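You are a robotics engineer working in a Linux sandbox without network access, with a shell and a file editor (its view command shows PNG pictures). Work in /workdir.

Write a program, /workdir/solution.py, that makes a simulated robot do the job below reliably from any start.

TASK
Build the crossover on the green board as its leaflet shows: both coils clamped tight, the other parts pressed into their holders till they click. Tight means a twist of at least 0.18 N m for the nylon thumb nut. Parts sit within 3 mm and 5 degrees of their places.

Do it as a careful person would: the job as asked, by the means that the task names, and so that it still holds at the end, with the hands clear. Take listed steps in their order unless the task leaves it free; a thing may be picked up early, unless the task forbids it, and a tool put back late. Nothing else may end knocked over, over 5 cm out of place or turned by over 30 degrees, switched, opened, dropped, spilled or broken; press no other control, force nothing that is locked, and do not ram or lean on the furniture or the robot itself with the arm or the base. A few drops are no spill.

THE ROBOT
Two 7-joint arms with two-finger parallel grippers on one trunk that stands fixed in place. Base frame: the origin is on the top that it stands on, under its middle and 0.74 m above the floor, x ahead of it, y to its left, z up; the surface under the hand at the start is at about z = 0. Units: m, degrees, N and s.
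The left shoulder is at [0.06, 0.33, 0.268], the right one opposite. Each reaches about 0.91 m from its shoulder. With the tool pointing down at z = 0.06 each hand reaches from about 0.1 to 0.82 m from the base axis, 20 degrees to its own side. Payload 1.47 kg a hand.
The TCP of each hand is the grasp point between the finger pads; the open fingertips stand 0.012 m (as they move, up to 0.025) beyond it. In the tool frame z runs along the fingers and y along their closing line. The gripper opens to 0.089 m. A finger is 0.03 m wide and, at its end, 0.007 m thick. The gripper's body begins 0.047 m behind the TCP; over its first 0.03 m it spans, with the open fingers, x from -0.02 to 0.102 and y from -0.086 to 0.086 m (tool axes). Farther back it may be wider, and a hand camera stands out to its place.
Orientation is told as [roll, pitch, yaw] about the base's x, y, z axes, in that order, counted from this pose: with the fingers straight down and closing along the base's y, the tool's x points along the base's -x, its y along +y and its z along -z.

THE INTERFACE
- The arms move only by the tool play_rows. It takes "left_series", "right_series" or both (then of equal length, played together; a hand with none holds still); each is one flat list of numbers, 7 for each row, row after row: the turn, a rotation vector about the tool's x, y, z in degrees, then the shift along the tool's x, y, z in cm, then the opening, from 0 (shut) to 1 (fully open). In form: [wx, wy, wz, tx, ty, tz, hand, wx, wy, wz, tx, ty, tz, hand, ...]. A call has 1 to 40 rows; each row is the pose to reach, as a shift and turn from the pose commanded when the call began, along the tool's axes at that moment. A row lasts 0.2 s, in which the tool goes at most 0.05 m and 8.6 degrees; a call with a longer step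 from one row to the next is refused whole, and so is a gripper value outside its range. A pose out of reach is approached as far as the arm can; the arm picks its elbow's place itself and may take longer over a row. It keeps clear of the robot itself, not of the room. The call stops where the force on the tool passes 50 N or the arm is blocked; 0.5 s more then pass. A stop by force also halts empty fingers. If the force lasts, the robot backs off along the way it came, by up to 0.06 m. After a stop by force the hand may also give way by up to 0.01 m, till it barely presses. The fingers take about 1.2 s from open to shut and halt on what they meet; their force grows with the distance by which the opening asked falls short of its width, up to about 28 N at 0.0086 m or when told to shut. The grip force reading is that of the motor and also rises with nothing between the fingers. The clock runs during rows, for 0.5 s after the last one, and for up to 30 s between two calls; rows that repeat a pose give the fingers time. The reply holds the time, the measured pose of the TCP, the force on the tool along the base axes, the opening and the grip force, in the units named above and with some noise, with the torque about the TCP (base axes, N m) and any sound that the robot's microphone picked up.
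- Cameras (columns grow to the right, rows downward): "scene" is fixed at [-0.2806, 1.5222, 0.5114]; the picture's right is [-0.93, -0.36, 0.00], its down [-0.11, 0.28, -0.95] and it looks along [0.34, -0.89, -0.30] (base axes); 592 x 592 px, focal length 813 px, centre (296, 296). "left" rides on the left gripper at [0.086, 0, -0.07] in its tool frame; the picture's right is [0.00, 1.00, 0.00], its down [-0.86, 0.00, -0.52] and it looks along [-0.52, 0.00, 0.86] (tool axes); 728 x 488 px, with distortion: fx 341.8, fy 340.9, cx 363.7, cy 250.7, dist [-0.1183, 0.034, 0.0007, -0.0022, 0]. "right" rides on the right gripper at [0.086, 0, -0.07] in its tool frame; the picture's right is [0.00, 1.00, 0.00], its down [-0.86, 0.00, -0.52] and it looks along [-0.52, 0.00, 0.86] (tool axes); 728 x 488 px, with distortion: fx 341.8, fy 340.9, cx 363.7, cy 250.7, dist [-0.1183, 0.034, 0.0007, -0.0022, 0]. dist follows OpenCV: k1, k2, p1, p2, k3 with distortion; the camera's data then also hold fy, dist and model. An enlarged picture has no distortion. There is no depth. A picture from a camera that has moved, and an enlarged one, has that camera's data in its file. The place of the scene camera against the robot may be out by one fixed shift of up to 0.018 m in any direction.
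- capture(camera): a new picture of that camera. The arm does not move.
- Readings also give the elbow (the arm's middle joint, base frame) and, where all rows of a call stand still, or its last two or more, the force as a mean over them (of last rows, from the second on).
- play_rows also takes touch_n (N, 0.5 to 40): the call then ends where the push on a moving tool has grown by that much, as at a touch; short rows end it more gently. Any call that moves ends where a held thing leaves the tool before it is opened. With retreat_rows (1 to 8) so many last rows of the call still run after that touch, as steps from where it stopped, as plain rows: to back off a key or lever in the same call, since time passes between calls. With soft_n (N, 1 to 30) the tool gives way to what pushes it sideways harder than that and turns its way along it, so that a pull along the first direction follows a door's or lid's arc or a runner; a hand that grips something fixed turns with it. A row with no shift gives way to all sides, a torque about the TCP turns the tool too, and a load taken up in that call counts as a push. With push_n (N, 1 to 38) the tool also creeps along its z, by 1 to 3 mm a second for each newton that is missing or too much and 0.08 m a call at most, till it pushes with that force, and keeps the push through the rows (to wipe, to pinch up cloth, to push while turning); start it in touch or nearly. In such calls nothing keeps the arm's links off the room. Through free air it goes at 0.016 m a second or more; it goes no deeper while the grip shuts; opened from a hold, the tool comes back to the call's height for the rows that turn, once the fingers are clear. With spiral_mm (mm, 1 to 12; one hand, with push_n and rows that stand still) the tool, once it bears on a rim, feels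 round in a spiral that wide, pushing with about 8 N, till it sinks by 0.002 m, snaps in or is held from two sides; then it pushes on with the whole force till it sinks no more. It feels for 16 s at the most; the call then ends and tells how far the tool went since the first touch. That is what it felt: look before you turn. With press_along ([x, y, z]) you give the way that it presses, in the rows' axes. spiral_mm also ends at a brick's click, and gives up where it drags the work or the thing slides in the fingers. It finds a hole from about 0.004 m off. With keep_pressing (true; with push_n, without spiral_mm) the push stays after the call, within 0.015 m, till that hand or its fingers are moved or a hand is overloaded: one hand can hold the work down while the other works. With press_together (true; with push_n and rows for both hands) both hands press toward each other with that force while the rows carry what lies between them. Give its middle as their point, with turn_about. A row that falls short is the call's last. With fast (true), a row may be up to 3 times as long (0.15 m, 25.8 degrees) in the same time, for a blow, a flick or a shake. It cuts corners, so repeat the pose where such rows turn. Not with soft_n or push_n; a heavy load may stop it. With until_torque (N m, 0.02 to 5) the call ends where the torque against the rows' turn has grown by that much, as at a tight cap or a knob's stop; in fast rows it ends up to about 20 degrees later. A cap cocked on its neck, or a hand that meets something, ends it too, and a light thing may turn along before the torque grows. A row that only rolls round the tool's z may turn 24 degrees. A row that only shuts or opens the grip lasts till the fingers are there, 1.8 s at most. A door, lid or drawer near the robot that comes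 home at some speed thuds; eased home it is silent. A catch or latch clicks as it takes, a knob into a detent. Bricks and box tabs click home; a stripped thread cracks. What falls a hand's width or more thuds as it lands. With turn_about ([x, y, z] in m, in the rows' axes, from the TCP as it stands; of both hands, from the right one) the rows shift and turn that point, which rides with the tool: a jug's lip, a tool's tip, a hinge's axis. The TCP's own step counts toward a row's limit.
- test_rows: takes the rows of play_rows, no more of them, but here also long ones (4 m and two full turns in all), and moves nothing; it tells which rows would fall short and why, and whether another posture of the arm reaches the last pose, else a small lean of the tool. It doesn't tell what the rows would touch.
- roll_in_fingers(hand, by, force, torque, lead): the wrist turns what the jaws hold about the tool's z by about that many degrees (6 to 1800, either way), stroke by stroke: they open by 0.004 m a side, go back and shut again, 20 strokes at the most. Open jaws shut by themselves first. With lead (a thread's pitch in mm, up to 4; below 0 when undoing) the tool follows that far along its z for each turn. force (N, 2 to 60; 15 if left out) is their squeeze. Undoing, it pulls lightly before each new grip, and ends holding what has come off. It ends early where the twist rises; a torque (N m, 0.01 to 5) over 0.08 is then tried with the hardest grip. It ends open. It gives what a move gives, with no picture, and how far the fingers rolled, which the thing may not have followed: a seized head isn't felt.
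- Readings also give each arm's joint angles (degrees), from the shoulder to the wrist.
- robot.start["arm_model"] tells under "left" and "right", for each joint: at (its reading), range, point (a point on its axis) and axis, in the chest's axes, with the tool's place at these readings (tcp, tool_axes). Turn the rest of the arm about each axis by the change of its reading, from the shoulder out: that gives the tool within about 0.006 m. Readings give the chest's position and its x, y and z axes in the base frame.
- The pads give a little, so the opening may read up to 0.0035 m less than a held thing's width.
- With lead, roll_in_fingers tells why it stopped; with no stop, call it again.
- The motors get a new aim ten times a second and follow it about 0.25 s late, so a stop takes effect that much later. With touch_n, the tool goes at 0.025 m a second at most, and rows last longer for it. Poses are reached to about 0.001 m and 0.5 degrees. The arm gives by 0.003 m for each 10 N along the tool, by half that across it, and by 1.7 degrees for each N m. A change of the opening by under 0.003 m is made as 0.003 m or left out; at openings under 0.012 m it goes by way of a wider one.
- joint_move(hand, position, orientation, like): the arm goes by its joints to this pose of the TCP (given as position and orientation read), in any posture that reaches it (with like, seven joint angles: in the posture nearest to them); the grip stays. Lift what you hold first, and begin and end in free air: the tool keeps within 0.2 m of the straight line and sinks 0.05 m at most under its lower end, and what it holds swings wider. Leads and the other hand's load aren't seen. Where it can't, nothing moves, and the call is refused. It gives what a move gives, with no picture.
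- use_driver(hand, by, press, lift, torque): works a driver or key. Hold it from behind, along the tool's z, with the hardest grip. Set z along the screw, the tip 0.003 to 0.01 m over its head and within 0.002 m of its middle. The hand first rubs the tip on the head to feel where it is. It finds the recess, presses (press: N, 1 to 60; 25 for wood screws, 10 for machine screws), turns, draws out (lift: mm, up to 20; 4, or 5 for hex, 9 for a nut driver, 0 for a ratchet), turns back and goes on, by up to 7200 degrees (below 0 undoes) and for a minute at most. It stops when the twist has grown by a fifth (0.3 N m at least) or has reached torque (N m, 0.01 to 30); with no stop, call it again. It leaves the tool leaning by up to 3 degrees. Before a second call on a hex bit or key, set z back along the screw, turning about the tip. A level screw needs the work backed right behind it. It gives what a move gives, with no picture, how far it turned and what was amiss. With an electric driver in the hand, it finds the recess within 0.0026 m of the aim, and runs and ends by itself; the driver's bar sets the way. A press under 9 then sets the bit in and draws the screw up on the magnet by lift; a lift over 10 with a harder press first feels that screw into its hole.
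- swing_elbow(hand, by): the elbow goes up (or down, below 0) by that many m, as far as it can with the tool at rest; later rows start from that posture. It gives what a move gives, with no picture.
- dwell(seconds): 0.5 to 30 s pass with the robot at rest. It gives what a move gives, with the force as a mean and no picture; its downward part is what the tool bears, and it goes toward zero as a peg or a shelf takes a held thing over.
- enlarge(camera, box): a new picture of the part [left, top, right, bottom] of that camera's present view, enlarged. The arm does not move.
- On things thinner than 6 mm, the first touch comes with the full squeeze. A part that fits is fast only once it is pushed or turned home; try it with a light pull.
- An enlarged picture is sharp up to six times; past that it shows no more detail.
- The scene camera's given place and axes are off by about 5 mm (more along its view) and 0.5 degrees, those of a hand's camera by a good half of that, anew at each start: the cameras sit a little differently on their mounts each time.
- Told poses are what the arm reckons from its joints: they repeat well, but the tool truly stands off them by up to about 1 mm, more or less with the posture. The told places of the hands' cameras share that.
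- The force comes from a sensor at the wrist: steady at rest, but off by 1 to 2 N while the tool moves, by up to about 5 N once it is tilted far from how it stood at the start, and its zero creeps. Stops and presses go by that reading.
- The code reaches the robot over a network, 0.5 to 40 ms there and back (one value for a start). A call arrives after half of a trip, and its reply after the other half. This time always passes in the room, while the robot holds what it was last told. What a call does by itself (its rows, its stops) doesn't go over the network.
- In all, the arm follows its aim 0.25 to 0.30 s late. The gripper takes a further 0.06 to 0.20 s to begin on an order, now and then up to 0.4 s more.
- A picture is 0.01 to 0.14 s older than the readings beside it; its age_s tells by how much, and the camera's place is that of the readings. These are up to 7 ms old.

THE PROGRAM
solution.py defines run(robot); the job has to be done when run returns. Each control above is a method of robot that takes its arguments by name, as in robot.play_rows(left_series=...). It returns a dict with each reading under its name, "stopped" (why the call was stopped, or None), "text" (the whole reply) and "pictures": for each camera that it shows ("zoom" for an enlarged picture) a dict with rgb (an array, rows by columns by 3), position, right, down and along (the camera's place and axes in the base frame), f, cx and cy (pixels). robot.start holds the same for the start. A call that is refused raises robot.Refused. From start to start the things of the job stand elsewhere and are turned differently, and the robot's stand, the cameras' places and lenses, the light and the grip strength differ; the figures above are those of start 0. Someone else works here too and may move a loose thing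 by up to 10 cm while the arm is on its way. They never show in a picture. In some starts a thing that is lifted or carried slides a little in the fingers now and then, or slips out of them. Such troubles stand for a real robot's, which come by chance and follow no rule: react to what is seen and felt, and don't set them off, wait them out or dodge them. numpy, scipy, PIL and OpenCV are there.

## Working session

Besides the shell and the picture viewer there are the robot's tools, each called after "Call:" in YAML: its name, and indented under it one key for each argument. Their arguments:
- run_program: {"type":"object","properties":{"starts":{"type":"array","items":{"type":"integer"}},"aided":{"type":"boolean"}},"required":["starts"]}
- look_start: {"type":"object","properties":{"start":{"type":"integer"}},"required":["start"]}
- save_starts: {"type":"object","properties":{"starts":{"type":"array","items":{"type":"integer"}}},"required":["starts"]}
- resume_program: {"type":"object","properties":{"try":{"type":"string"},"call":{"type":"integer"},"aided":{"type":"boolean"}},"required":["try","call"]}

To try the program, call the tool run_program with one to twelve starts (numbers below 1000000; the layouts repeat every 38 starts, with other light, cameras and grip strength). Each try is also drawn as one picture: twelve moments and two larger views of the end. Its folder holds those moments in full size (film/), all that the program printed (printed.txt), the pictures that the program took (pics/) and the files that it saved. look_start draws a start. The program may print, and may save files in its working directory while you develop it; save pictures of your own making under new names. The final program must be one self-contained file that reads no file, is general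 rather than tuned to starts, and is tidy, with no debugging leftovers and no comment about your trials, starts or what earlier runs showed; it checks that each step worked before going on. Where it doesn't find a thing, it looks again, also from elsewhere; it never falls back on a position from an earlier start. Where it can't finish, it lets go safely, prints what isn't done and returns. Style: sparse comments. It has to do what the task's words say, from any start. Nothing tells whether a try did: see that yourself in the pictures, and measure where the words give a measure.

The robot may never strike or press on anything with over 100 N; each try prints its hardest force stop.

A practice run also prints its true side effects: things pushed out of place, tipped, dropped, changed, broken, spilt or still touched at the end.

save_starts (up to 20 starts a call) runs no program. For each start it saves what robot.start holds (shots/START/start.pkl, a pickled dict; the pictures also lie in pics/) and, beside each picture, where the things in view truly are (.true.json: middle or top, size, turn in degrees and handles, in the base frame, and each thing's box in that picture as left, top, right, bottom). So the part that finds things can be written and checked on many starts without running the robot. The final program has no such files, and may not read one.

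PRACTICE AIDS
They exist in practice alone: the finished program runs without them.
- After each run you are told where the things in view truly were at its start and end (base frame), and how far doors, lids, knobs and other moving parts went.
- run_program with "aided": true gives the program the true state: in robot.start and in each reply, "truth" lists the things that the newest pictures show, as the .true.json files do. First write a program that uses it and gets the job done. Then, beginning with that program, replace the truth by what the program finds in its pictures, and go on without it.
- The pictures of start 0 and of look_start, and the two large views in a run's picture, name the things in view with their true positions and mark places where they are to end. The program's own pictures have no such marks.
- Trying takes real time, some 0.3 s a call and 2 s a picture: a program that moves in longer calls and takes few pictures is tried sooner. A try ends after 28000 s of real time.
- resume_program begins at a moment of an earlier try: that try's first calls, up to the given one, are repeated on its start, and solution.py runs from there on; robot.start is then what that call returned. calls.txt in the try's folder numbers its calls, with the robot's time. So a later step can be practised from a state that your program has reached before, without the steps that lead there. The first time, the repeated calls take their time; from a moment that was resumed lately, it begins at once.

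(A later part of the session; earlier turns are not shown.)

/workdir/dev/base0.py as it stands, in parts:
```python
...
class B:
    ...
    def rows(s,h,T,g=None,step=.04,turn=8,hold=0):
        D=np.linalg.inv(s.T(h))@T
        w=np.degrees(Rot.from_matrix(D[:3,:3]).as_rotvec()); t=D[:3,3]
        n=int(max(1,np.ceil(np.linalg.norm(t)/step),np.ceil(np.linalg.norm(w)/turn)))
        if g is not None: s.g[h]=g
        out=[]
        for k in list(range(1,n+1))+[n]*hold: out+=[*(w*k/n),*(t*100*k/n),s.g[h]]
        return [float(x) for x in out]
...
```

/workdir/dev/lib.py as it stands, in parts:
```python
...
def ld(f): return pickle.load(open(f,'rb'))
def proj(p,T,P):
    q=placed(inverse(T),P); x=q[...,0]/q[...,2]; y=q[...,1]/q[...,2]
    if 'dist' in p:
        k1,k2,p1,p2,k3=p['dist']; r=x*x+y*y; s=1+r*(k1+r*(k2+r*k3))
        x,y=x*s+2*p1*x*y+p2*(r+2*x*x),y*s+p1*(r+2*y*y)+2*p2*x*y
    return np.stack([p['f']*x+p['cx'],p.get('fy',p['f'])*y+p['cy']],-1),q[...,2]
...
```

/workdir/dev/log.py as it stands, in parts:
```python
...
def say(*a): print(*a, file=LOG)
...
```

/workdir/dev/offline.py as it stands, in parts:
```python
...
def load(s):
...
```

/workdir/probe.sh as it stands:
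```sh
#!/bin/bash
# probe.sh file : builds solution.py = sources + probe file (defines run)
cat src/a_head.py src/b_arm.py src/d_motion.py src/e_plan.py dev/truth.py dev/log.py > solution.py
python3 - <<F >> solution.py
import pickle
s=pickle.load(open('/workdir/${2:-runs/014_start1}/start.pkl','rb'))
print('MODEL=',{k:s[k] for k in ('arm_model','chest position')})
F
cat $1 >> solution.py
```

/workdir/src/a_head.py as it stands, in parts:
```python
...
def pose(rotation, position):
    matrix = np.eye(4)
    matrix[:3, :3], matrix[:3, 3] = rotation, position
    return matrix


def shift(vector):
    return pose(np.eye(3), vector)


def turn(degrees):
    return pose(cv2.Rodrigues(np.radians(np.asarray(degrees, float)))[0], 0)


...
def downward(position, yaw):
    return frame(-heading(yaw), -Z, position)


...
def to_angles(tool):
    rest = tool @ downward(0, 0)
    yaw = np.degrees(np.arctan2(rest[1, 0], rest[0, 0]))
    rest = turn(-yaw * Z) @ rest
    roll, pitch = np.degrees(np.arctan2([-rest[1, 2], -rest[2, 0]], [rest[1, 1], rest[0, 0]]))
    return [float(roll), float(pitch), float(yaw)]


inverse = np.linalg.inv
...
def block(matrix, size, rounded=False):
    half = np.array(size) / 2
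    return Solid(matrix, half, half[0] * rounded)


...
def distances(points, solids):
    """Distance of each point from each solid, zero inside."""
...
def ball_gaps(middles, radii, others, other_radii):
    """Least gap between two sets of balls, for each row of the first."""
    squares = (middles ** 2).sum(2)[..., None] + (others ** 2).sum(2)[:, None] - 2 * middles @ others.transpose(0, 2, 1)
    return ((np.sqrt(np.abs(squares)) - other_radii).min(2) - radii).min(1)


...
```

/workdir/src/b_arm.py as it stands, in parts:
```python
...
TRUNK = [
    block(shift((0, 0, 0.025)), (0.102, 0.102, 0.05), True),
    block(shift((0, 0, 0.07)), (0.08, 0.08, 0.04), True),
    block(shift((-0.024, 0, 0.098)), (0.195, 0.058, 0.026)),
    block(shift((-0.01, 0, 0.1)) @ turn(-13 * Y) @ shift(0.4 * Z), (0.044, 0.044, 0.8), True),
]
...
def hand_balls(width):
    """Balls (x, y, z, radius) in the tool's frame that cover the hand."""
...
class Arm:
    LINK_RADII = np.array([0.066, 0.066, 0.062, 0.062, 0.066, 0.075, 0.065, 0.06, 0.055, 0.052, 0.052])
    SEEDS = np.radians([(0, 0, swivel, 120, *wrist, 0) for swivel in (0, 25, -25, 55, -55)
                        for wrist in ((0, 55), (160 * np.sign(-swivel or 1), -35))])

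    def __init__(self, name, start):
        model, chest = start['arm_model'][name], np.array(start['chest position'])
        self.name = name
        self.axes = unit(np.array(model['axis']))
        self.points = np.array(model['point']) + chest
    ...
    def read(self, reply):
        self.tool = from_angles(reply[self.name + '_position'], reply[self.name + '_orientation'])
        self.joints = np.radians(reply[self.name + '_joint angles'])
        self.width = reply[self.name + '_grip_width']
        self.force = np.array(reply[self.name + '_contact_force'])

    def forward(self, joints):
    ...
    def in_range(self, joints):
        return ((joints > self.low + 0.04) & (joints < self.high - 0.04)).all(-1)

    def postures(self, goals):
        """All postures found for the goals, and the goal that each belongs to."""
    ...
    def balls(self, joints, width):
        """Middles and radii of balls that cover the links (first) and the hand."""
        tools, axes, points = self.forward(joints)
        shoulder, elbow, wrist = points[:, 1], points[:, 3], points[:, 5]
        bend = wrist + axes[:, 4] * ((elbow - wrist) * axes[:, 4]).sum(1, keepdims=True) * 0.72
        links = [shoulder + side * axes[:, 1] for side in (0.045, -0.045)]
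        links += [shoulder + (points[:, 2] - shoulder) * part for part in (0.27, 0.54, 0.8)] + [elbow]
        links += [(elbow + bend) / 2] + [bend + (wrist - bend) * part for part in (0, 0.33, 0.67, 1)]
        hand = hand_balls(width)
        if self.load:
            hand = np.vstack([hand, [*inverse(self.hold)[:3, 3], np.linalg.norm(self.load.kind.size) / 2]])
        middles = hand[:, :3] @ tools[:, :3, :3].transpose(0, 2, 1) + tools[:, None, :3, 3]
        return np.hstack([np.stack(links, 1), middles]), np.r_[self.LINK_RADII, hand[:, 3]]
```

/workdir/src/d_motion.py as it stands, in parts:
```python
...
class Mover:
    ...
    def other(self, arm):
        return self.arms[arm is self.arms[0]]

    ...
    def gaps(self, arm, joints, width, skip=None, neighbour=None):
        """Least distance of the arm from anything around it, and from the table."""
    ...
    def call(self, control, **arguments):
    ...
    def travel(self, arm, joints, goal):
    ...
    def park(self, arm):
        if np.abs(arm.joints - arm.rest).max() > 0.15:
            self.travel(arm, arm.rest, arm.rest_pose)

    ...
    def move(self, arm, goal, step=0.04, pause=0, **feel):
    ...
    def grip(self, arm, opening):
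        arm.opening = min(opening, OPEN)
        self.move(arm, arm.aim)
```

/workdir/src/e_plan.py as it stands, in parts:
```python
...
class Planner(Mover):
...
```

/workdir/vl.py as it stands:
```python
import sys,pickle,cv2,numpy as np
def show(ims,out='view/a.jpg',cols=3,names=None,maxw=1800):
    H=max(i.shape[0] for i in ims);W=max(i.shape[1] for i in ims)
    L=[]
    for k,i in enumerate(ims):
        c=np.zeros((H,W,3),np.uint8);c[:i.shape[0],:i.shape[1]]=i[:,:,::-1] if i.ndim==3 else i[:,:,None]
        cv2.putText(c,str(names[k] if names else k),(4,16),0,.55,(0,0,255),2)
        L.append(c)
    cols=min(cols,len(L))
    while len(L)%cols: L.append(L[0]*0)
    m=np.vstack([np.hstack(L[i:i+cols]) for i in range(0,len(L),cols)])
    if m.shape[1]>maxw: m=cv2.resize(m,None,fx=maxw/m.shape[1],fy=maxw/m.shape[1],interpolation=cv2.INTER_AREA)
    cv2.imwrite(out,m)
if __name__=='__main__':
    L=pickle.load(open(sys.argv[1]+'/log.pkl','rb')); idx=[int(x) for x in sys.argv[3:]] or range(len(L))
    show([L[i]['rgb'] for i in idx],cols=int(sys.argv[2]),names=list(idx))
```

```bash
cd /workdir && cat > /tmp/o.py <<'E'
exec(open('/workdir/dev/lib.py').read())
st=ld('/workdir/runs/014_start1/start.pkl');a=Arm('right',st)
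D=ld('/workdir/runs/018_start1/probe.pkl');rows=[]
ang=lambda u,v:np.degrees(np.arccos(np.clip((u*v).sum(-1),-1,1)))
for q0,q,q1,ok,w in D:
    T=a.forward(q0+np.linspace(0,1,41)[:,None]*((q1 if ok else q)-q0))[0];g=T[:,2,:3]
    tip=ang(g,g[0]);tilt=ang(g,-Z);both=(ang(g,g[0])+ang(g,g[-1]))
    rows.append((ok,tip.max()-tip[-1],tilt.max()-max(tilt[0],tilt[-1]),both.max()-tip[-1],tip[-1],tip.max(),tilt[0],tilt[-1],tilt.max(),np.degrees(abs(q1-q).max())*ok,np.degrees(abs(q0-q).max())))
R=np.array(rows);print(R[:,0].mean())
np.set_printoptions(precision=1)
r=R[R[:,0]==0];print(r[np.argsort(r[:,1])][:,1:]);print('ok');r=R[R[:,0]==1];print(r[np.argsort(-r[:,1])][:10,1:]);print(r[np.argsort(-r[:,2])][:8,1:])
E
python3 /tmp/o.py
```

```text
0.8285714285714286
[[  0.    3.5   6.3  23.9  23.9  56.2  40.8  59.6   0.   56.7]
 [  0.    4.4   5.1  36.4  36.4  68.   81.4  85.7   0.   72.3]
 [  0.    5.1  13.6  36.3  36.3  71.3  95.  100.1   0.   70.4]
 [  0.    3.9   2.8  88.8  88.8  71.3  74.7  78.6   0.   59.5]
 [  0.    0.    3.1 153.2 153.2  94.4  69.5  94.4   0.  125.6]
 [  0.    3.2   1.4  55.3  55.3  75.6  73.1  78.8   0.   34.6]
 [  0.    3.4   5.3  44.8  44.8  61.2  74.5  77.9   0.   63.4]
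 [  0.    1.2   0.7  23.4  23.4  40.4  40.7  42.    0.   33.4]
 [  0.    0.    1.1  45.8  45.8  46.8  31.3  46.8   0.   34. ]
 [  0.    1.4   3.6  33.8  33.8  71.   86.1  87.4   0.   42.2]
 [  0.    4.3  36.6  46.8  46.8  14.7  49.7  54.    0.  127.7]
 [  0.7   7.3  11.8  34.6  35.3  62.2  82.8  90.2   0.   67.7]
 [  0.9   1.4   5.7  73.2  74.1  11.   79.9  81.3   0.  124.5]
 [  1.5   1.6   3.5   8.6  10.   75.6  84.1  85.6   0.   53.1]
 [  1.8   4.1  20.6  86.8  88.6  11.   83.5  87.6   0.  156.7]
 [  1.9   0.5  38.5 115.5 117.4  68.5  47.   69.    0.  118.8]
 [  2.1   2.2   4.4  34.7  36.8   4.3  31.4  33.6   0.   96.9]
 [  3.    0.   75.4  99.6 102.7  48.6  83.8  83.8   0.  108.3]
 [  3.    0.    7.2   3.2   6.3  71.9  69.6  71.9   0.   49.5]
 [  4.2   3.7   8.5   5.4   9.6  71.3  76.5  80.2   0.   59.9]
 [  4.3   0.   11.9   1.9   6.2  43.3  44.5  44.5   0.   54.2]
 [  4.6   0.   61.6 132.1 136.7  71.   74.4  74.4   0.  147. ]
 [  6.3  10.2  30.2 161.1 167.4  84.6  79.3  94.8   0.   97.9]
 [ 12.4  24.5  32.5 163.  175.5  91.5  75.1 116.1   0.   99.3]]
ok
[[ 20.3   0.   53.1  72.2  92.5  91.5  21.7  91.5   0.3 156.4]
 [ 11.1   0.   23.9   3.8  14.9  54.   51.5  54.    3.6  69.1]
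 [  9.7  10.9  21.9   1.3  11.   50.   49.   60.9  11.   55.6]
 [  7.2   0.   37.1  26.9  34.1  15.4  22.9  22.9   2.3 158.6]
 [  6.4   0.2  15.4   5.5  12.   83.9  88.2  88.4   0.8  84.6]
 [  5.    5.7  32.8  34.   39.    4.3  37.5  43.2   6.9 113.6]
 [  4.4   0.   11.   11.9  16.3  62.6  51.8  62.6   5.3  44.9]
 [  4.4   3.4   9.   18.3  22.7  73.6  89.9  93.3   4.7  75.9]
 [  3.9   0.    7.8  20.6  24.5  72.7  54.   72.7  45.   71.8]
 [  3.7   0.    7.8  20.6  24.4  43.1  31.3  43.1   4.1  62.7]]
[[  9.7  10.9  21.9   1.3  11.   50.   49.   60.9  11.   55.6]
 [  0.    9.   15.8  26.7  26.7  17.1  15.4  26.2   1.4  66.4]
 [  0.    7.3   2.3  57.   57.   84.6  83.9  91.9   0.6  43.1]
 [  5.    5.7  32.8  34.   39.    4.3  37.5  43.2   6.9 113.6]
 [  0.    4.7   3.9  66.9  66.9  84.1  72.7  88.8   2.2  59. ]
 [  0.    4.2   2.   23.7  23.7  91.4  89.6  95.6   2.6  41.5]
 [  4.4   3.4   9.   18.3  22.7  73.6  89.9  93.3   4.7  75.9]
 [  0.    3.    2.   13.6  13.6  91.3  92.8  95.8   3.2  30.3]]
```

```bash
cd /workdir && cat > /tmp/o.py <<'E'
exec(open('/workdir/dev/lib.py').read())
from scipy.spatial.transform import Rotation as Ro, Slerp
st=ld('/workdir/runs/014_start1/start.pkl');a=Arm('right',st)
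D=ld('/workdir/runs/018_start1/probe.pkl')+ld('/workdir/runs/017_start1/probe.pkl')[:-1];rows=[]
ang=lambda u,v:np.degrees(np.arccos(np.clip((u*v).sum(-1),-1,1)))
s=np.linspace(0,1,41)
for q0,q,q1,ok,w in D:
    path=q0+s[:,None]*((q1 if ok else q)-q0)
    T=a.forward(path)[0];g=T[:,2,:3];P=T[:,:3,3];L=P[0]+s[:,None]*(P[-1]-P[0])
    tip=ang(g,g[0]);tilt=ang(g,-Z);both=(ang(g,g[0])+ang(g,g[-1]))
    sl=Slerp([0,1],Ro.from_matrix(T[[0,-1],:3,:3]))(s);dev=np.degrees((sl.inv()*Ro.from_matrix(T[:,:3,:3])).magnitude())
    gs=sl.as_matrix()[:,2,:]
    m,r=a.balls(path,w)
    f=dict(ok=ok,tipov=tip.max()-tip[-1],tiltov=tilt.max()-max(tilt[0],tilt[-1]),both=both.max()-tip[-1],tip=tip.max(),dev=dev.max(),gdev=ang(g,gs).max(),zdev=ang(T[:,:3,2],sl.as_matrix()[:,:,2]).max(),
      line=np.linalg.norm(P-L,axis=1).max()*1000,sink=(L[:,2].min()-P[:,2].min())*1000,sink2=(L[:,2]-P[:,2]).max()*1000,dq=np.degrees(abs(path[-1]-q0).max()),q6=-np.degrees(path[:,5].min()),q6e=-np.degrees(q[5]),q6abs=-np.degrees(abs(path[:,5]).min()),q6eabs=-np.degrees(abs(q[5])),q5=np.degrees(abs(path[:,4]).max()),
      lim=-np.degrees(np.minimum(q-a.low,a.high-q).min()),self=-ball_gaps(m[:,11:],r[11:],m[:,:8],r[:8]).min()*1000,q2=-np.degrees(abs(q[1])),dist=np.linalg.norm(P[-1]-P[0])*1000,rot=np.degrees((Ro.from_matrix(T[0,:3,:3]).inv()*Ro.from_matrix(T[-1,:3,:3])).magnitude()),
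      zov=ang(T[:,:3,2],T[0,:3,2]).max()-ang(T[-1,:3,2],T[0,:3,2]),miss=np.degrees(abs(q1-q).max())*ok)
    rows.append(f)
K=list(rows[0]);R=np.array([[r[k] for k in K] for r in rows],float);ok=R[:,0]>0
for i,k in enumerate(K[1:-1],1):
    v=R[:,i];auc=(v[~ok][:,None]>v[ok][None]).mean();print(k,'%.2f'%auc,np.percentile(v[ok],[50,90,100]).round(1),np.percentile(v[~ok],[0,25,50,100]).round(1))
np.set_printoptions(precision=0)
for d in D:
    if not d[3]: print(np.degrees(d[0]),np.degrees(d[1]))
E
python3 /tmp/o.py
```

```text
tipov 0.43 [ 0.   1.4 20.3] [ 0.   0.   0.  12.4]
tiltov 0.65 [ 0.   1.4 10.9] [ 0.   0.   1.9 24.5]
both 0.84 [ 0.3  8.5 53.1] [ 0.5  3.   6.  75.4]
tip 0.71 [ 24.7  65.5 127.5] [  6.2  31.3  46.3 175.5]
dev 0.80 [  2.3  12.4 178.4] [  1.2   4.9   9.2 179.6]
gdev 0.79 [ 1.8 12.1 38.5] [  1.2   3.5   8.8 161.9]
zdev 0.80 [ 1.9 11.  50.3] [ 0.8  4.2  8.1 65.1]
line 0.76 [ 18.5  91.5 333.8] [  7.1  28.   50.8 143.8]
sink 0.00 [ 0.   1.4 27. ] [0. 0. 0. 0.]
sink2 0.17 [ 0.6 17.8 83.5] [ 0.   0.   0.  72.3]
dq 0.80 [ 37.2  80.1 160.5] [ 33.4  54.   65.5 156.7]
q6 0.41 [41.4 88.  92.4] [-167.   -64.6   23.    92.2]
q6e 0.37 [32.8 86.5 92.7] [-174.8  -69.5   -4.    76.2]
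q6abs 0.71 [-70.4 -29.7  -0.1] [-167.   -85.6   -6.8   -0.1]
q6eabs 0.70 [-80.2 -40.3  -0.6] [-174.8  -90.4  -31.2   -0.5]
q5 0.42 [110.7 160.7 165.2] [ 49.9  86.2  98.  160.1]
lim 0.43 [-25.9  -7.2  -2.3] [-82.1 -53.  -33.6  -3.2]
self 0.48 [-62.1 -59.4 -12.6] [-190.6 -106.3  -84.4   -5.5]
q2 0.45 [-27.3  -5.5  -0.3] [-69.6 -44.  -34.3  -3.3]
dist 0.56 [187.3 459.5 751.9] [ 43.  139.  218.1 594.2]
rot 0.73 [ 44.7 104.6 179.3] [ 16.9  46.7  72.7 179.1]
zov 0.21 [ 0.   0.  15.2] [0.  0.  0.  7.9]
[ 116.  -14.  -30.  136.   90.  -19. -103.] [ 60.  -9.   5. 129.  35.  24. -88.]
[120. -49. -31. 122. 107. -52. -50.] [125. -48. -55. 133.  50.   7.  23.]
[113. -39. -32. 142.  79. -39. -60.] [110. -48. -19. 106.  27.  32. -37.]
[113. -39. -32. 142.  79. -39. -60.] [ 87. -47. -18. 142.  55.  21. -43.]
[113. -39. -32. 142.  79. -39. -60.] [ 105.  -35.  -29.  142.   37.   -7. -119.]
[123. -45. -21. 142.  87. -41. -72.] [106. -40. -14. 156.  52. -19. -91.]
[123. -45. -21. 142.  87. -41. -72.] [119. -53. -33. 151.  34. -12. -38.]
[ 84. -33. -18. 135.  41. -27. -74.] [ 82. -41. -50. 143.  50.   0.  51.]
[ 92. -27. -26.  97. -98. 160. 144.] [  66.   -3.   23.   69. -100.  166.  132.]
[ 81. -42.  41.  67. -37. 167. 121.] [ 82. -53.  39.  69. -70. 175. 120.]
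[-53. -32. -44. 134.  45.  48.  48.] [-71. -34. -49. 125.  86. -15.  76.]
[-87.  29. -35.  91. -94.   6. -85.] [-110.   35.  -33.   81.  -19.   32.   34.]
[-64.  -6. -36. 113.  -8.  62. -80.] [-106.    5.   21.   94.  116.   -4. -168.]
[-64.  -6. -36. 113.  -8.  62. -80.] [ -96.  -14.    9.  110.  148.   -1. -141.]
[-54. -30.   6. 118.  37.  36.  30.] [-112.  -14.   22.  107.  105.  -29.    2.]
[-37. -33. -32.  75. -98. 166. -16.] [-34. -36. -35.  65. -64. 171. -39.]
[  16.  -30.  -57.   87.   -0.   19. -116.] [ 65. -33. -53.  83.  99. -60. -34.]
[ -1.   2. -40. 117. -56.  52. -43.] [  3. -13. -27.  79.  52.  48.  59.]
[ -9.  17. -30. 106. -50. 124.  33.] [ -59.  -20.    6.   87. -135.  164.  131.]
[-61.  -8. -21.  64.  -1. 119. 122.] [-58. -48.  -4.  76. -98. 168.  73.]
[-22. -32.  30.  69.  32. 124. 123.] [-43. -37. -20.  60. 160. 157.  84.]
[ 40. -68.  16.  86.  54. 114. -88.] [  42.  -70.   15.  110.   85.  133. -142.]
[-15.  32. -40.  85. 105.  -2. 137.] [-25.  12. -54.  59. 148. -36. 111.]
[-15.  32. -40.  85. 105.  -2. 137.] [-11.  32. -56.  77. -42.  31.  81.]
[ 114.  -11.  -46.  126.   89.  -50. -106.] [ 57.  -5. -11. 119.  33.  -6. -92.]
[  8. -27. -57.  67. 100. -68. -87.] [-33. -16. -28.  52. 137. -61.   0.]
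[  9.  13.  37. 123. 104. -92. 148.] [ 20.  20.  24. 129.  43. -76. 115.]
[ 47. -11.  25. 149.  78. -80. 169.] [ 31. -43.  11. 161. 119. -27. 171.]
```

```bash
cd /workdir && cat >> /tmp/o.py <<'E'
print('---')
for d,r in zip(D,rows):
    if d[3] and r['miss']>12: print(np.degrees(d[0]),np.degrees(d[1]),np.degrees(d[2]-d[1]),round(r['line']))
import re
for run,DD in(('018',D[:140]),):
    ts=[float(l.split()[0]) for l in open(f'/workdir/runs/{run}_start1/log.txt') if 'joint' in l]
    acc=[d for d in DD if d[3]]
    print([(round(np.degrees(abs(d[2]-d[0]).max())),round(b-a_,1)) for d,a_,b in zip(acc[1:],ts,ts[1:])][:60])
E
python3 /tmp/o.py | sed -n '/---/,$p'
```

```text
---
[ 117.  -37.  -42.   98. -109.  122.   67.] [ 128.  -45.  -45.  104. -134.  171.   72.] [-27.  16.   6.  -4.  36. -19.  17.] 15
[117. -37. -57. 103. -88. 139. 140.] [ 119.  -37.  -37.  100. -125.  174.  131.] [-26.   9.  10.  -3.  27. -15.  13.] 22
[122. -14. -44.  79.  -2.  94.  32.] [114. -48. -31.  73.  70. 166. -27.] [-136.   19.   44.    4. -126.  -18.  139.] 245
[  80.  -73.  -32.   55. -115.   94.  117.] [  52.  -74.  -34.   63. -170.  102.  152.] [ -8.   7. -12.  -0.  17.  -3.   8.] 62
[-44. -40. -26. 102. -92.  99. -35.] [ -18.  -62.  -54.   82. -145.  171.   -3.] [-12.  19. -15.  -5.  45. -18.  20.] 75
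[-16. -45. -43. 103. -81. 100. -68.] [  52.  -68.  -40.   91.  -78.   51. -124.] [-23.  20. -11.   4.  39. -23. -15.] 103
[ 40. -68.  16.  86.  54. 114. -88.] [ 60. -62.  37.  89.  38. 141. -18.] [16. 10.  5.  3. -6. -9. 14.] 24
[ 92. -52.  26. 118.  37. 132. -17.] [133. -71.  17. 103.  84. 167. -71.] [-150.   11.  -49.   10. -109.  -78.   97.] 334
[   6.    4.  -15.   75.  138.  -65. -169.] [  58.    2.  -16.   81.  128.  -87. -166.] [-26.  -0.  27.   0.  -1.  -1.   1.] 35
[(91, 2.6), (17, 1.1), (49, 1.8), (55, 2.0), (21, 1.3), (12, 1.6), (35, 1.7), (20, 1.1), (27, 1.4), (36, 2.4), (15, 1.1), (56, 2.0), (87, 2.8), (67, 2.1), (6, 0.9), (30, 1.3), (78, 2.4), (27, 1.5), (38, 1.6), (31, 1.3), (53, 2.2), (13, 1.0), (35, 2.4), (33, 1.4), (48, 2.7), (16, 1.1), (64, 2.4), (56, 2.0), (35, 1.4), (144, 4.1), (64, 2.2), (31, 1.5), (20, 1.1), (56, 1.9), (50, 2.0), (44, 1.6), (11, 1.0), (27, 2.3), (30, 2.4), (33, 1.5), (21, 1.3), (24, 1.4), (56, 2.0), (72, 2.9), (27, 1.2), (90, 3.3), (35, 1.6), (28, 1.3), (94, 3.0), (32, 1.7), (66, 2.3), (98, 3.9), (57, 2.1), (74, 2.7), (80, 2.3), (46, 1.8), (42, 2.7), (67, 2.9), (55, 1.8), (60, 2.2)]
```

```bash
cd /workdir && python3 -c "
import pickle
for s in (1,2,3,4):print(pickle.load(open(f'shots/{s}/start.pkl','rb'))['left_position'])"; cat > dev/p2.py <<'E'
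def run(robot):
    c=Planner(robot); k=int(robot.start['left_position'][0]*1e4); rng=np.random.default_rng(k); out=[]
    a=c.arms[int(abs(robot.start['left_position'][0]-.3691)<.001)]; o=c.other(a)
    pickle.dump({k: v for k, v in robot.start.items() if k != 'pictures'}, open('start.pkl', 'wb'))
    for b in c.arms: c.move(b, shift((0.36 - b.tool[2, 3]) * Z) @ b.aim)
    c.park(o); c.park(a); c.grip(a,.04)
    c.scenery=[block(shift((.72,0,.1)),(.56,3,.4))]; c.floor=.02
    nb=o.balls(o.joints[None],.089)
    def go(q):
        T=a.forward(q[None])[0][0]
        try: r=c.call('joint_move',hand=a.name,position=T[:3,3].tolist(),orientation=to_angles(T),like=np.degrees(q).tolist()); a.aim=a.tool; return r['text'] if ('leant' in r['text'] or r['stopped']) else 'ok'
        except Trouble as e: return str(e)
    while len(out)<170:
        G=np.array([downward((rng.uniform(-.05,.3),rng.uniform(-.55,.55),rng.uniform(.045,.12)),rng.uniform(0,360))@turn(Y*rng.choice([0,0,rng.uniform(-30,50)])) for _ in range(10)])
        Q,_=a.postures(G)
        if not len(Q): continue
        g,h=c.gaps(a,Q,.04,None,nb); Q=Q[(g>-.005)&(g<.05)&(h>0)&(abs(Q[:,5])>.25)]
        if not len(Q): continue
        q=Q[rng.integers(len(Q))]
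        V=q+rng.normal(0,.13,(200,7)); g,h=c.gaps(a,V,.04,None,nb); g[~a.in_range(V)|(h<0)]=-1
        v=V[g.argmax()]
        if g.max()<.05: continue
        try: c.travel(a,v,a.forward(v[None])[0][0])
        except Trouble as e:
            say('travel',e)
            try: c.park(a)
            except Trouble: pass
            continue
        q0=a.joints.copy(); res=go(q); q1=a.joints.copy(); tr=None
        if res=='ok':
            tr=robot.test_rows(**{a.name+'_series':[0,0,0,0,0,.3,.45]})['text']
            go(v)
        out.append((a.name,q0,q,q1,res,tr,o.joints.copy())); pickle.dump(out,open('probe.pkl','wb'))
E
./probe.sh dev/p2.py
```

```text
[0.369, 0.2801, 0.3569]
[0.3763, 0.1099, 0.3349]
[0.3834, 0.0792, 0.3381]
[0.448, 0.1153, 0.249]
```

Call:
run_program:
  starts: [1,2]
  aided: true

```text
start 1: the program ran to its end; ended at 1552 s after 831 calls; force stops 3, the hardest at 59 N; side effects: cs felt0 was pushed out of place; cs felt1 was pushed out of place; cs brace rack was pushed out of place; picture: runs/019_start1/film.png
truly, at the start (base frame, m): large coil middle [0.412, 0.196, 0.014], turned 63.0 degrees; small coil middle [0.344, -0.303, 0.01], turned 62.0 degrees; nylon thumb nut middle [0.331, -0.232, 0.008], turned 147.0 degrees; nylon thumb nut middle [0.226, 0.364, 0.008], turned -178.0 degrees; ceramic resistor middle [0.429, 0.269, 0.007], turned -169.0 degrees; ceramic resistor middle [0.4, -0.224, 0.006], turned 98.0 degrees; terminal plug middle [0.081, -0.203, 0.007], turned -161.0 degrees; terminal plug middle [0.282, 0.272, 0.007], turned 172.0 degrees; film capacitor middle [0.478, -0.236, 0.011], turned 93.0 degrees; film capacitor middle [0.137, -0.124, 0.008], turned -15.0 degrees; round capacitor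 middle [0.215, -0.24, 0.015], turned -35.0 degrees; round capacitor middle [0.193, 0.223, 0.011], turned 7.0 degrees; crossover board middle [0.3, -0.03, 0.035], turned -90.0 degrees; crossover leaflet middle [0.601, 0.062, 0.133], turned -98.0 degrees; felt pad middle [0.385, -0.44, 0.01], turned 90.0 degrees
truly, at the end (base frame, m): large coil middle [0.412, 0.196, 0.014], turned 63.0 degrees; small coil middle [0.371, -0.218, 0.01], turned 1.0 degrees; nylon thumb nut middle [0.334, -0.219, 0.008], turned 171.0 degrees; nylon thumb nut middle [0.226, 0.364, 0.008], turned -178.0 degrees; ceramic resistor middle [0.429, 0.269, 0.007], turned -169.0 degrees; ceramic resistor middle [0.403, -0.223, 0.006], turned 94.0 degrees; terminal plug middle [0.081, -0.203, 0.007], turned -161.0 degrees; terminal plug middle [0.282, 0.272, 0.007], turned 172.0 degrees; film capacitor middle [0.478, -0.236, 0.011], turned 93.0 degrees; film capacitor middle [0.137, -0.124, 0.008], turned -15.0 degrees; round capacitor middle [0.18, -0.24, 0.015], turned 144.0 degrees; round capacitor middle [0.193, 0.223, 0.011], turned 7.0 degrees; crossover board middle [0.3, -0.03, 0.035], turned -90.0 degrees; felt pad middle [0.458, -0.449, 0.01], turned 70.0 degrees; brace rack middle [0.36, -0.546, 0.014], turned 41.0 degrees; felt pad middle [0.47, -0.501, 0.01], turned 78.0 degrees

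start 2: the program ran to its end; ended at 1470 s after 798 calls; force stops 0; side effects: none; picture: runs/019_start2/film.png
truly, at the start (base frame, m): large coil middle [0.174, 0.248, 0.014], turned -115.0 degrees; small coil middle [0.348, -0.448, 0.01], turned -163.0 degrees; nylon thumb nut middle [0.27, -0.362, 0.008], turned -73.0 degrees; nylon thumb nut middle [0.283, 0.063, 0.008], turned 100.0 degrees; ceramic resistor middle [0.456, 0.058, 0.007], turned -177.0 degrees; ceramic resistor middle [0.434, -0.226, 0.006], turned 89.0 degrees; terminal plug middle [0.181, -0.338, 0.007], turned 46.0 degrees; terminal plug middle [0.43, -0.047, 0.007], turned -56.0 degrees; film capacitor middle [0.466, -0.355, 0.011], turned 54.0 degrees; round capacitor middle [0.19, -0.441, 0.015], turned 77.0 degrees; round capacitor middle [0.468, 0.132, 0.011], turned -111.0 degrees; crossover board middle [0.3, -0.13, 0.035], turned -90.0 degrees; crossover leaflet middle [0.621, -0.194, 0.133], turned -88.0 degrees
truly, at the end (base frame, m): large coil middle [0.242, 0.284, 0.014], turned -122.0 degrees; small coil middle [0.348, -0.448, 0.01], turned -163.0 degrees; nylon thumb nut middle [0.27, -0.362, 0.008], turned -73.0 degrees; nylon thumb nut middle [0.283, 0.063, 0.008], turned 100.0 degrees; ceramic resistor middle [0.456, 0.058, 0.007], turned -177.0 degrees; ceramic resistor middle [0.434, -0.226, 0.006], turned 89.0 degrees; terminal plug middle [0.181, -0.338, 0.007], turned 46.0 degrees; terminal plug middle [0.43, -0.047, 0.007], turned -56.0 degrees; film capacitor middle [0.466, -0.355, 0.011], turned 54.0 degrees; film capacitor middle [0.109, 0.024, 0.008], turned -124.0 degrees; round capacitor middle [0.19, -0.441, 0.015],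 turned 77.0 degrees; round capacitor middle [0.468, 0.132, 0.011], turned -111.0 degrees; crossover board middle [0.3, -0.13, 0.035], turned -90.0 degrees; window brace middle [0.239, -0.585, 0.047], turned -90.0 degrees; window brace middle [0.291, -0.585, 0.047], turned -90.0 degrees; brace rack middle [0.265, -0.585, 0.014], turned -90.0 degrees
```

```bash
cd /workdir && cat > /tmp/o.py <<'E'
exec(open('/workdir/dev/lib.py').read())
import collections
np.set_printoptions(precision=0)
C=collections.defaultdict(list)
for run in('019_start1','019_start2'):
    st=ld(f'/workdir/runs/{run}/start.pkl');A={n:Arm(n,st) for n in('left','right')}
    for n,q0,q,q1,res,tr,oj in ld(f'/workdir/runs/{run}/probe.pkl'):
        a=A[n];o=A['left' if n=='right' else 'right'];m,r=a.balls(q[None],.04);m=m[0];ob,orr=o.balls(oj[None],.089)
        g={}
        for nm,S in(('trunk',TRUNK),('own',a.pedestal),('oped',o.pedestal)):
            d=distances(m[3:],S)-r[3:,None];i,j=np.unravel_index(d.argmin(),d.shape);g[nm]=(d.min(),i+3,j)
        d=np.linalg.norm(m[:,None]-ob[0],axis=2)-r[:,None]-orr;i,j=np.unravel_index(d.argmin(),d.shape);g['other']=(d.min(),i,j)
        d=np.linalg.norm(m[11:,None]-m[2:5],axis=2)-r[11:,None]-r[2:5];i,j=np.unravel_index(d.argmin(),d.shape);g['self']=(d.min(),i+11,j+2)
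        k=min(g,key=lambda k:g[k][0]);miss=np.degrees(abs(q1-q).max())
        lab='+' if res=='ok' and miss<7 and 'short' not in tr else 't' if res=='ok' and miss<7 else 'm' if res=='ok' else 'R' if 'refused' in res else 'HIT'
        i=g[k][1];part='link%d'%i if i<11 else 'wrist' if r[i]>.044 else 'body' if r[i]>.035 else 'cam' if abs(inverse(a.forward(q[None])[0][0])[0]@np.r_[m[i],1])>.05 else 'finger'
        C[(k,int(g[k][2]),part)].append((round(g[k][0]*1000),lab,n[0]))
        if lab in('HIT','t'):print(lab,k,g[k],res[-150:] if lab=='HIT' else tr[:140])
for k in sorted(C):print(k,' '.join('%d%s'%(x[0],x[1]) for x in sorted(C[k])))
E
python3 /tmp/o.py
```

```text
HIT own (np.float64(0.041363298773765565), np.int64(46), np.int64(1)) topped (right hand): the force on the tool passed its limit at 54 N (the readings are from after the stop); the commanded pose is now the measured one
HIT other (np.float64(0.0218215146383013), np.int64(51), np.int64(3)) , 0.0], [-0.0001, 0.0, 1.0]]
stops so far: 4, the hardest at 59 N
stopped (left hand): the arm was blocked; the commanded pose is now the measured one
HIT other (np.float64(0.012694598589787762), np.int64(51), np.int64(3)) .0, 0.0, 0.0], [0.0, 1.0, 0.0], [0.0, 0.0, 1.0]]
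stops so far: 1
stopped (right hand): the arm was blocked; the commanded pose is now the measured one
HIT other (np.float64(0.022878154150396027), np.int64(51), np.int64(4)) [-0.0002, -0.0001, 1.0]]
stops so far: 2
stopped (left hand): the arm was blocked (arm near the other arm); the commanded pose is now the measured one
('oped', 1, 'cam') 5R 7R 17R 21R 34+
('oped', 1, 'finger') 18R
('other', 0, 'body') -4R 7R 10+ 14+ 22R 26+ 43+
('other', 0, 'cam') 6R 19R 34+ 37+ 39+ 48+ 49+
('other', 0, 'link10') -5R 0R 8R 12R 13R 28R 32R 37R 41+ 41R
('other', 0, 'wrist') 9R 17R 19R 21+ 23+ 23+ 28R 32+ 33+ 34+ 48+
('other', 1, 'body') 6+ 16R 44+ 96+
('other', 1, 'cam') 20+ 22+ 35+ 46+
('other', 1, 'link10') 5R 6R 8R 10R 24R 27R 28R 32R 34R 36+ 37R 47+
('other', 1, 'link9') 47+
('other', 1, 'wrist') 6R 7R 8R 11R 16+ 16R 23+ 30+ 39+ 45+ 101+
('other', 2, 'link10') 0R
('other', 2, 'wrist') 5R 25R
('other', 3, 'link10') 18R
('other', 3, 'wrist') 3R 5R 6+ 13HIT 14R 17R 19R 22HIT 24R 30R 35R 47+ 47R
('other', 4, 'wrist') 23HIT
('own', 1, 'body') -4R -2R -1R 2R 3R 4R 4R 7R 9R 9R 12R 16R 18R 18R 19R 19R 21R 22R 24R 25+ 25R 26+ 27+ 30+ 30R 30m 35R 37+ 37+ 37+ 38+ 38+ 39+ 42R 45+ 45+ 49+
('own', 1, 'cam') -4R -4R -3R -1R 0R 1R 1R 5R 6R 10+ 15+ 16+ 17+ 22+ 23+ 24+ 25+ 26+ 26+ 36+ 38+ 39+ 41+ 41HIT 44+ 49+ 53+ 95m 120+
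('own', 1, 'finger') 3R 4R 4R 7R 15R 38+ 38+ 44+ 108+
('own', 1, 'link3') 47+ 47R 48+ 48+ 48+ 61+ 77+ 81+ 87+ 87+ 92+ 97+ 97+ 100+ 102+ 103+ 103+ 103+ 104+ 104+ 104+ 107+ 111+ 114+ 118+ 118+ 119+ 119+ 119+ 122+ 122+ 122+ 123+ 123+ 123+ 123+ 123+ 124+
('own', 1, 'wrist') -2R 19R 47+
('self', 2, 'wrist') 29R 41+ 41+ 107+
('trunk', 0, 'finger') 7+ 15R
('trunk', 2, 'body') 13+ 23+ 28+ 45+
('trunk', 2, 'cam') -3+ -3+ 2+ 6+ 9+ 10R 10R 12+ 12+ 15+ 18+ 21R 23+ 25+ 26+ 26+ 27+ 28+ 28+ 30+ 31+ 31+ 34+ 35+ 40+ 42+ 43+ 43m 44+ 49+ 49m 86+ 98+ 108+
('trunk', 2, 'finger') -5m -4+ -4R 1+ 3+ 4+ 6+ 7+ 7R 10R 12+ 12+ 13+ 15+ 15+ 16+ 17+ 19+ 22+ 22+ 24+ 27+ 30+ 31+ 31R 32+ 33+ 33+ 34+ 34+ 34+ 36+ 43+ 44+ 45+ 45m 46+ 48+
('trunk', 2, 'link10') 37+
('trunk', 3, 'body') -5R -4R -2+ -1+ 3+ 37+
('trunk', 3, 'cam') 4+ 8+ 10+ 10R 17+ 18+ 21+ 24R 41+ 44+ 45+
('trunk', 3, 'link10') -4R 1R 2R 14+ 32R
('trunk', 3, 'link5') 4R 21R 24+ 25R 32R 33+ 35+ 44+ 44+ 44+ 45+ 47+
('trunk', 3, 'link6') -4R -3R 2R 26+ 27R 31R 41R
('trunk', 3, 'link7') 12R
('trunk', 3, 'link8') 3+ 13R 26R
('trunk', 3, 'link9') 8R 9+ 13R 21+
('trunk', 3, 'wrist') 50+
```

```bash
cd /workdir && cat > /tmp/o.py <<'E'
exec(open('/workdir/dev/lib.py').read())
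ims=[];nm=[]
for s in (0,36,31,12,13,37,24,3):
    st=ld(f'/workdir/shots/{s}/start.pkl');p=st['pictures']['scene']
    T=pose(np.array([p['right'],p['down'],p['along']]).T,p['position']);im=p['rgb'].copy();ov=im.copy()
    for n in('left','right'):
        a=Arm(n,st);m,r=a.balls(a.joints[None],.089);uv,z=proj(p,T,m[0])
        for c,zz,rr in zip(uv,z,r):
            if zz>.1:cv2.circle(ov,tuple(c.astype(int)),int(rr*p['f']/zz),(255,60,60),-1)
    ims.append((im*.75+ov*.25).astype(np.uint8));nm.append(s)
show(ims[:15],'/workdir/view/a.jpg',4,nm,maxw=2000)
E
python3 /tmp/o.py
```

```text
(no output)
```

View /workdir/view/a.jpg

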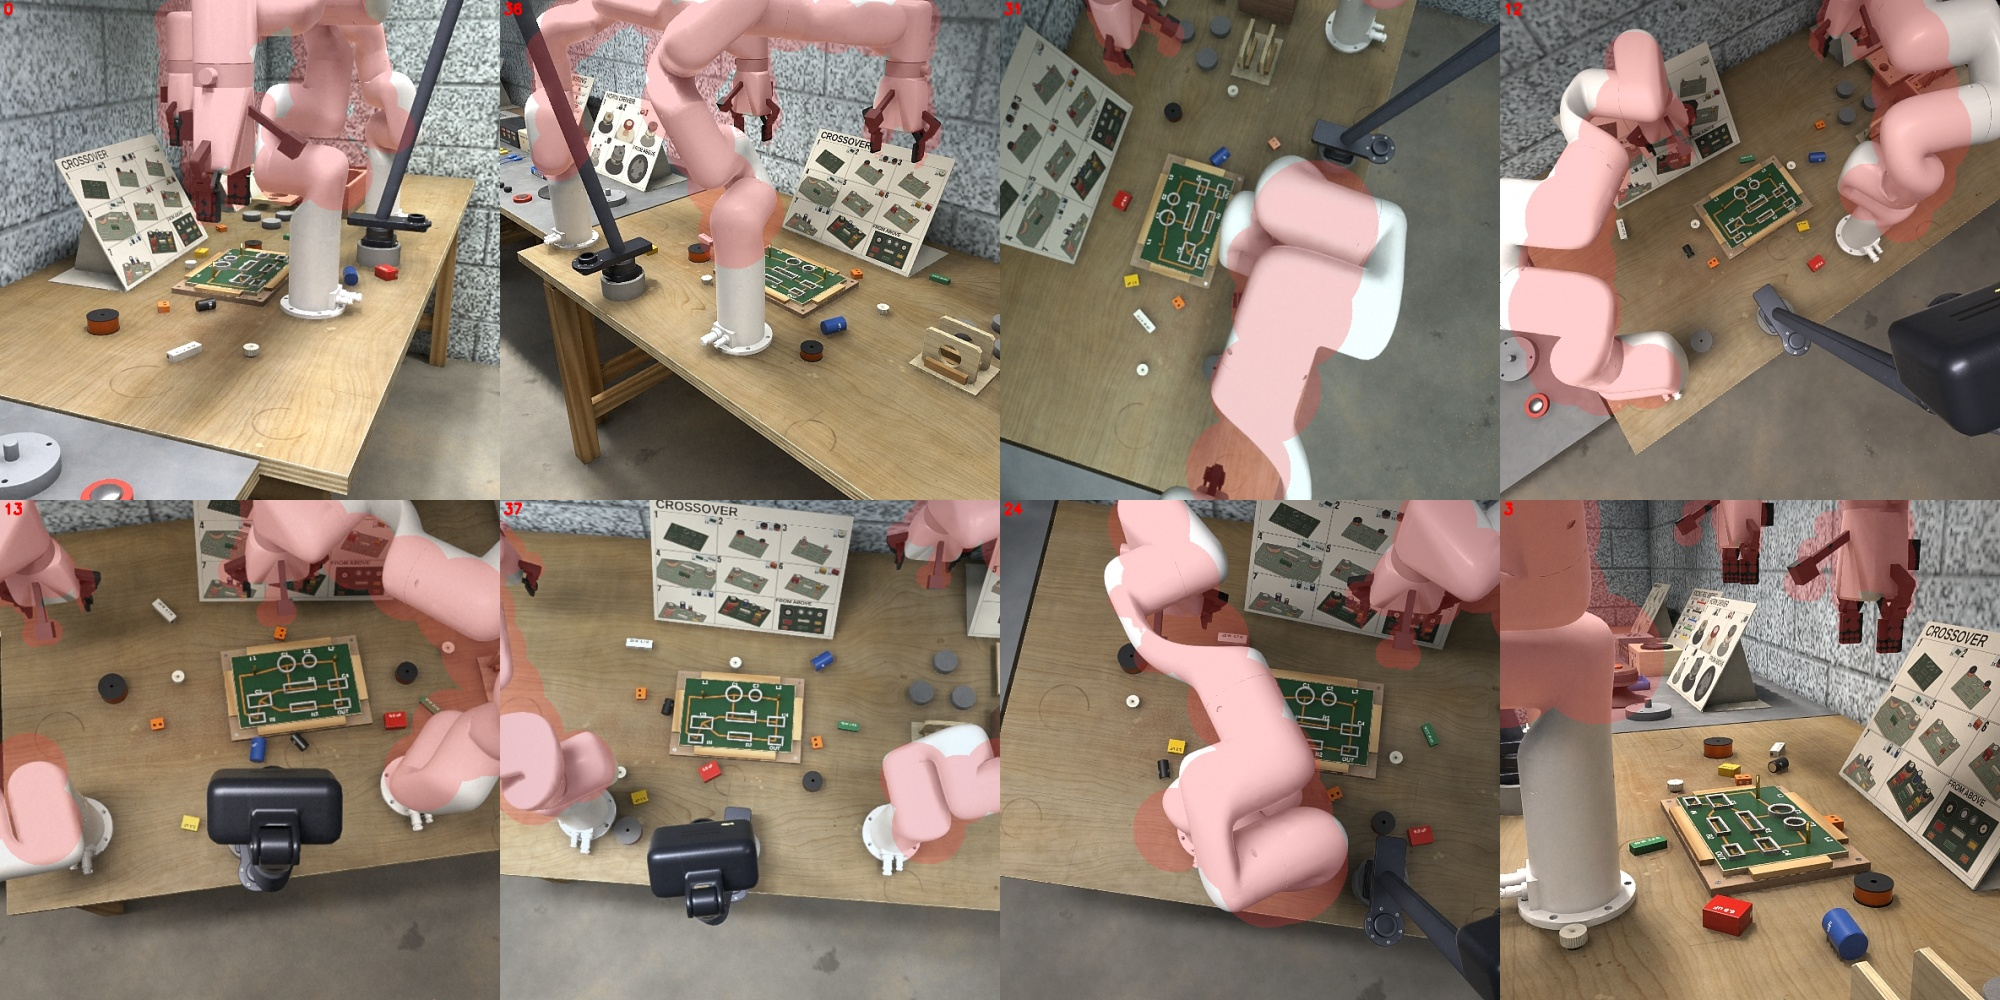

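```bash
cd /workdir && python3 - <<'E'
p='src/b_arm.py';s=open(p).read()
i=s.index("        links = [shoulder + side");j=s.index("        hand = hand_balls(width)")
s=s[:i]+'''        upper, fore = points[:, 2] - shoulder, wrist - bend
        links = [shoulder, shoulder + 0.075 * axes[:, 1], shoulder + 0.27 * upper + 0.055 * axes[:, 1],
                 shoulder + 0.5 * upper + 0.01 * axes[:, 1], shoulder + 0.75 * upper, elbow, elbow - 0.07 * axes[:, 3],
                 (elbow + bend) / 2 - 0.05 * axes[:, 3], bend, bend + 0.3 * fore,
                 bend + 0.65 * fore + 0.05 * axes[:, 5], wrist + 0.055 * axes[:, 5], wrist]
'''+s[j:]
s=s.replace("[0.066, 0.066, 0.062, 0.062, 0.066, 0.075, 0.065, 0.06, 0.055, 0.052, 0.052]","[0.06, 0.06, 0.06, 0.058, 0.056, 0.056, 0.054, 0.056, 0.056, 0.052, 0.04, 0.046, 0.052]")
open(p,'w').write(s)
E
python3 /tmp/o.py;python3 -c "
import pickle
print(pickle.load(open('/workdir/shots/1/start.pkl','rb'))['arm_model']['right'])"
```

```text
{'at': [50.62, -19.62, -13.72, 122.73, -4.69, 76.37, -141.23], 'range': [[-175.0, 175.0], [-116.0, 118.0], [-175.0, 175.0], [-3.0, 181.0], [-175.0, 175.0], [-95.0, 178.0], [-175.0, 175.0]], 'point': [[0.06, -0.33, 0.0], [0.06, -0.33, 0.0], [-0.0024, -0.4061, 0.276], [0.0377, -0.3768, 0.2931], [0.3153, -0.1619, 0.2878], [0.3153, -0.1619, 0.2878], [0.3746, -0.1142, 0.1908]], 'axis': [[0.0, 0.0, 1.0], [-0.773, 0.6344, 0.0], [-0.2131, -0.2596, 0.9419], [-0.6092, 0.789, 0.0796], [0.7578, 0.6088, -0.2349], [-0.6263, 0.7796, 0.0002], [0.0005, 0.0006, -1.0]], 'slides': [False, False, False, False, False, False, False], 'tcp': [0.3747, -0.1141, 0.041], 'tool_axes': [[-1.0, -0.0002, -0.0005], [-0.0002, 1.0, 0.0006], [0.0005, 0.0006, -1.0]]}
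```

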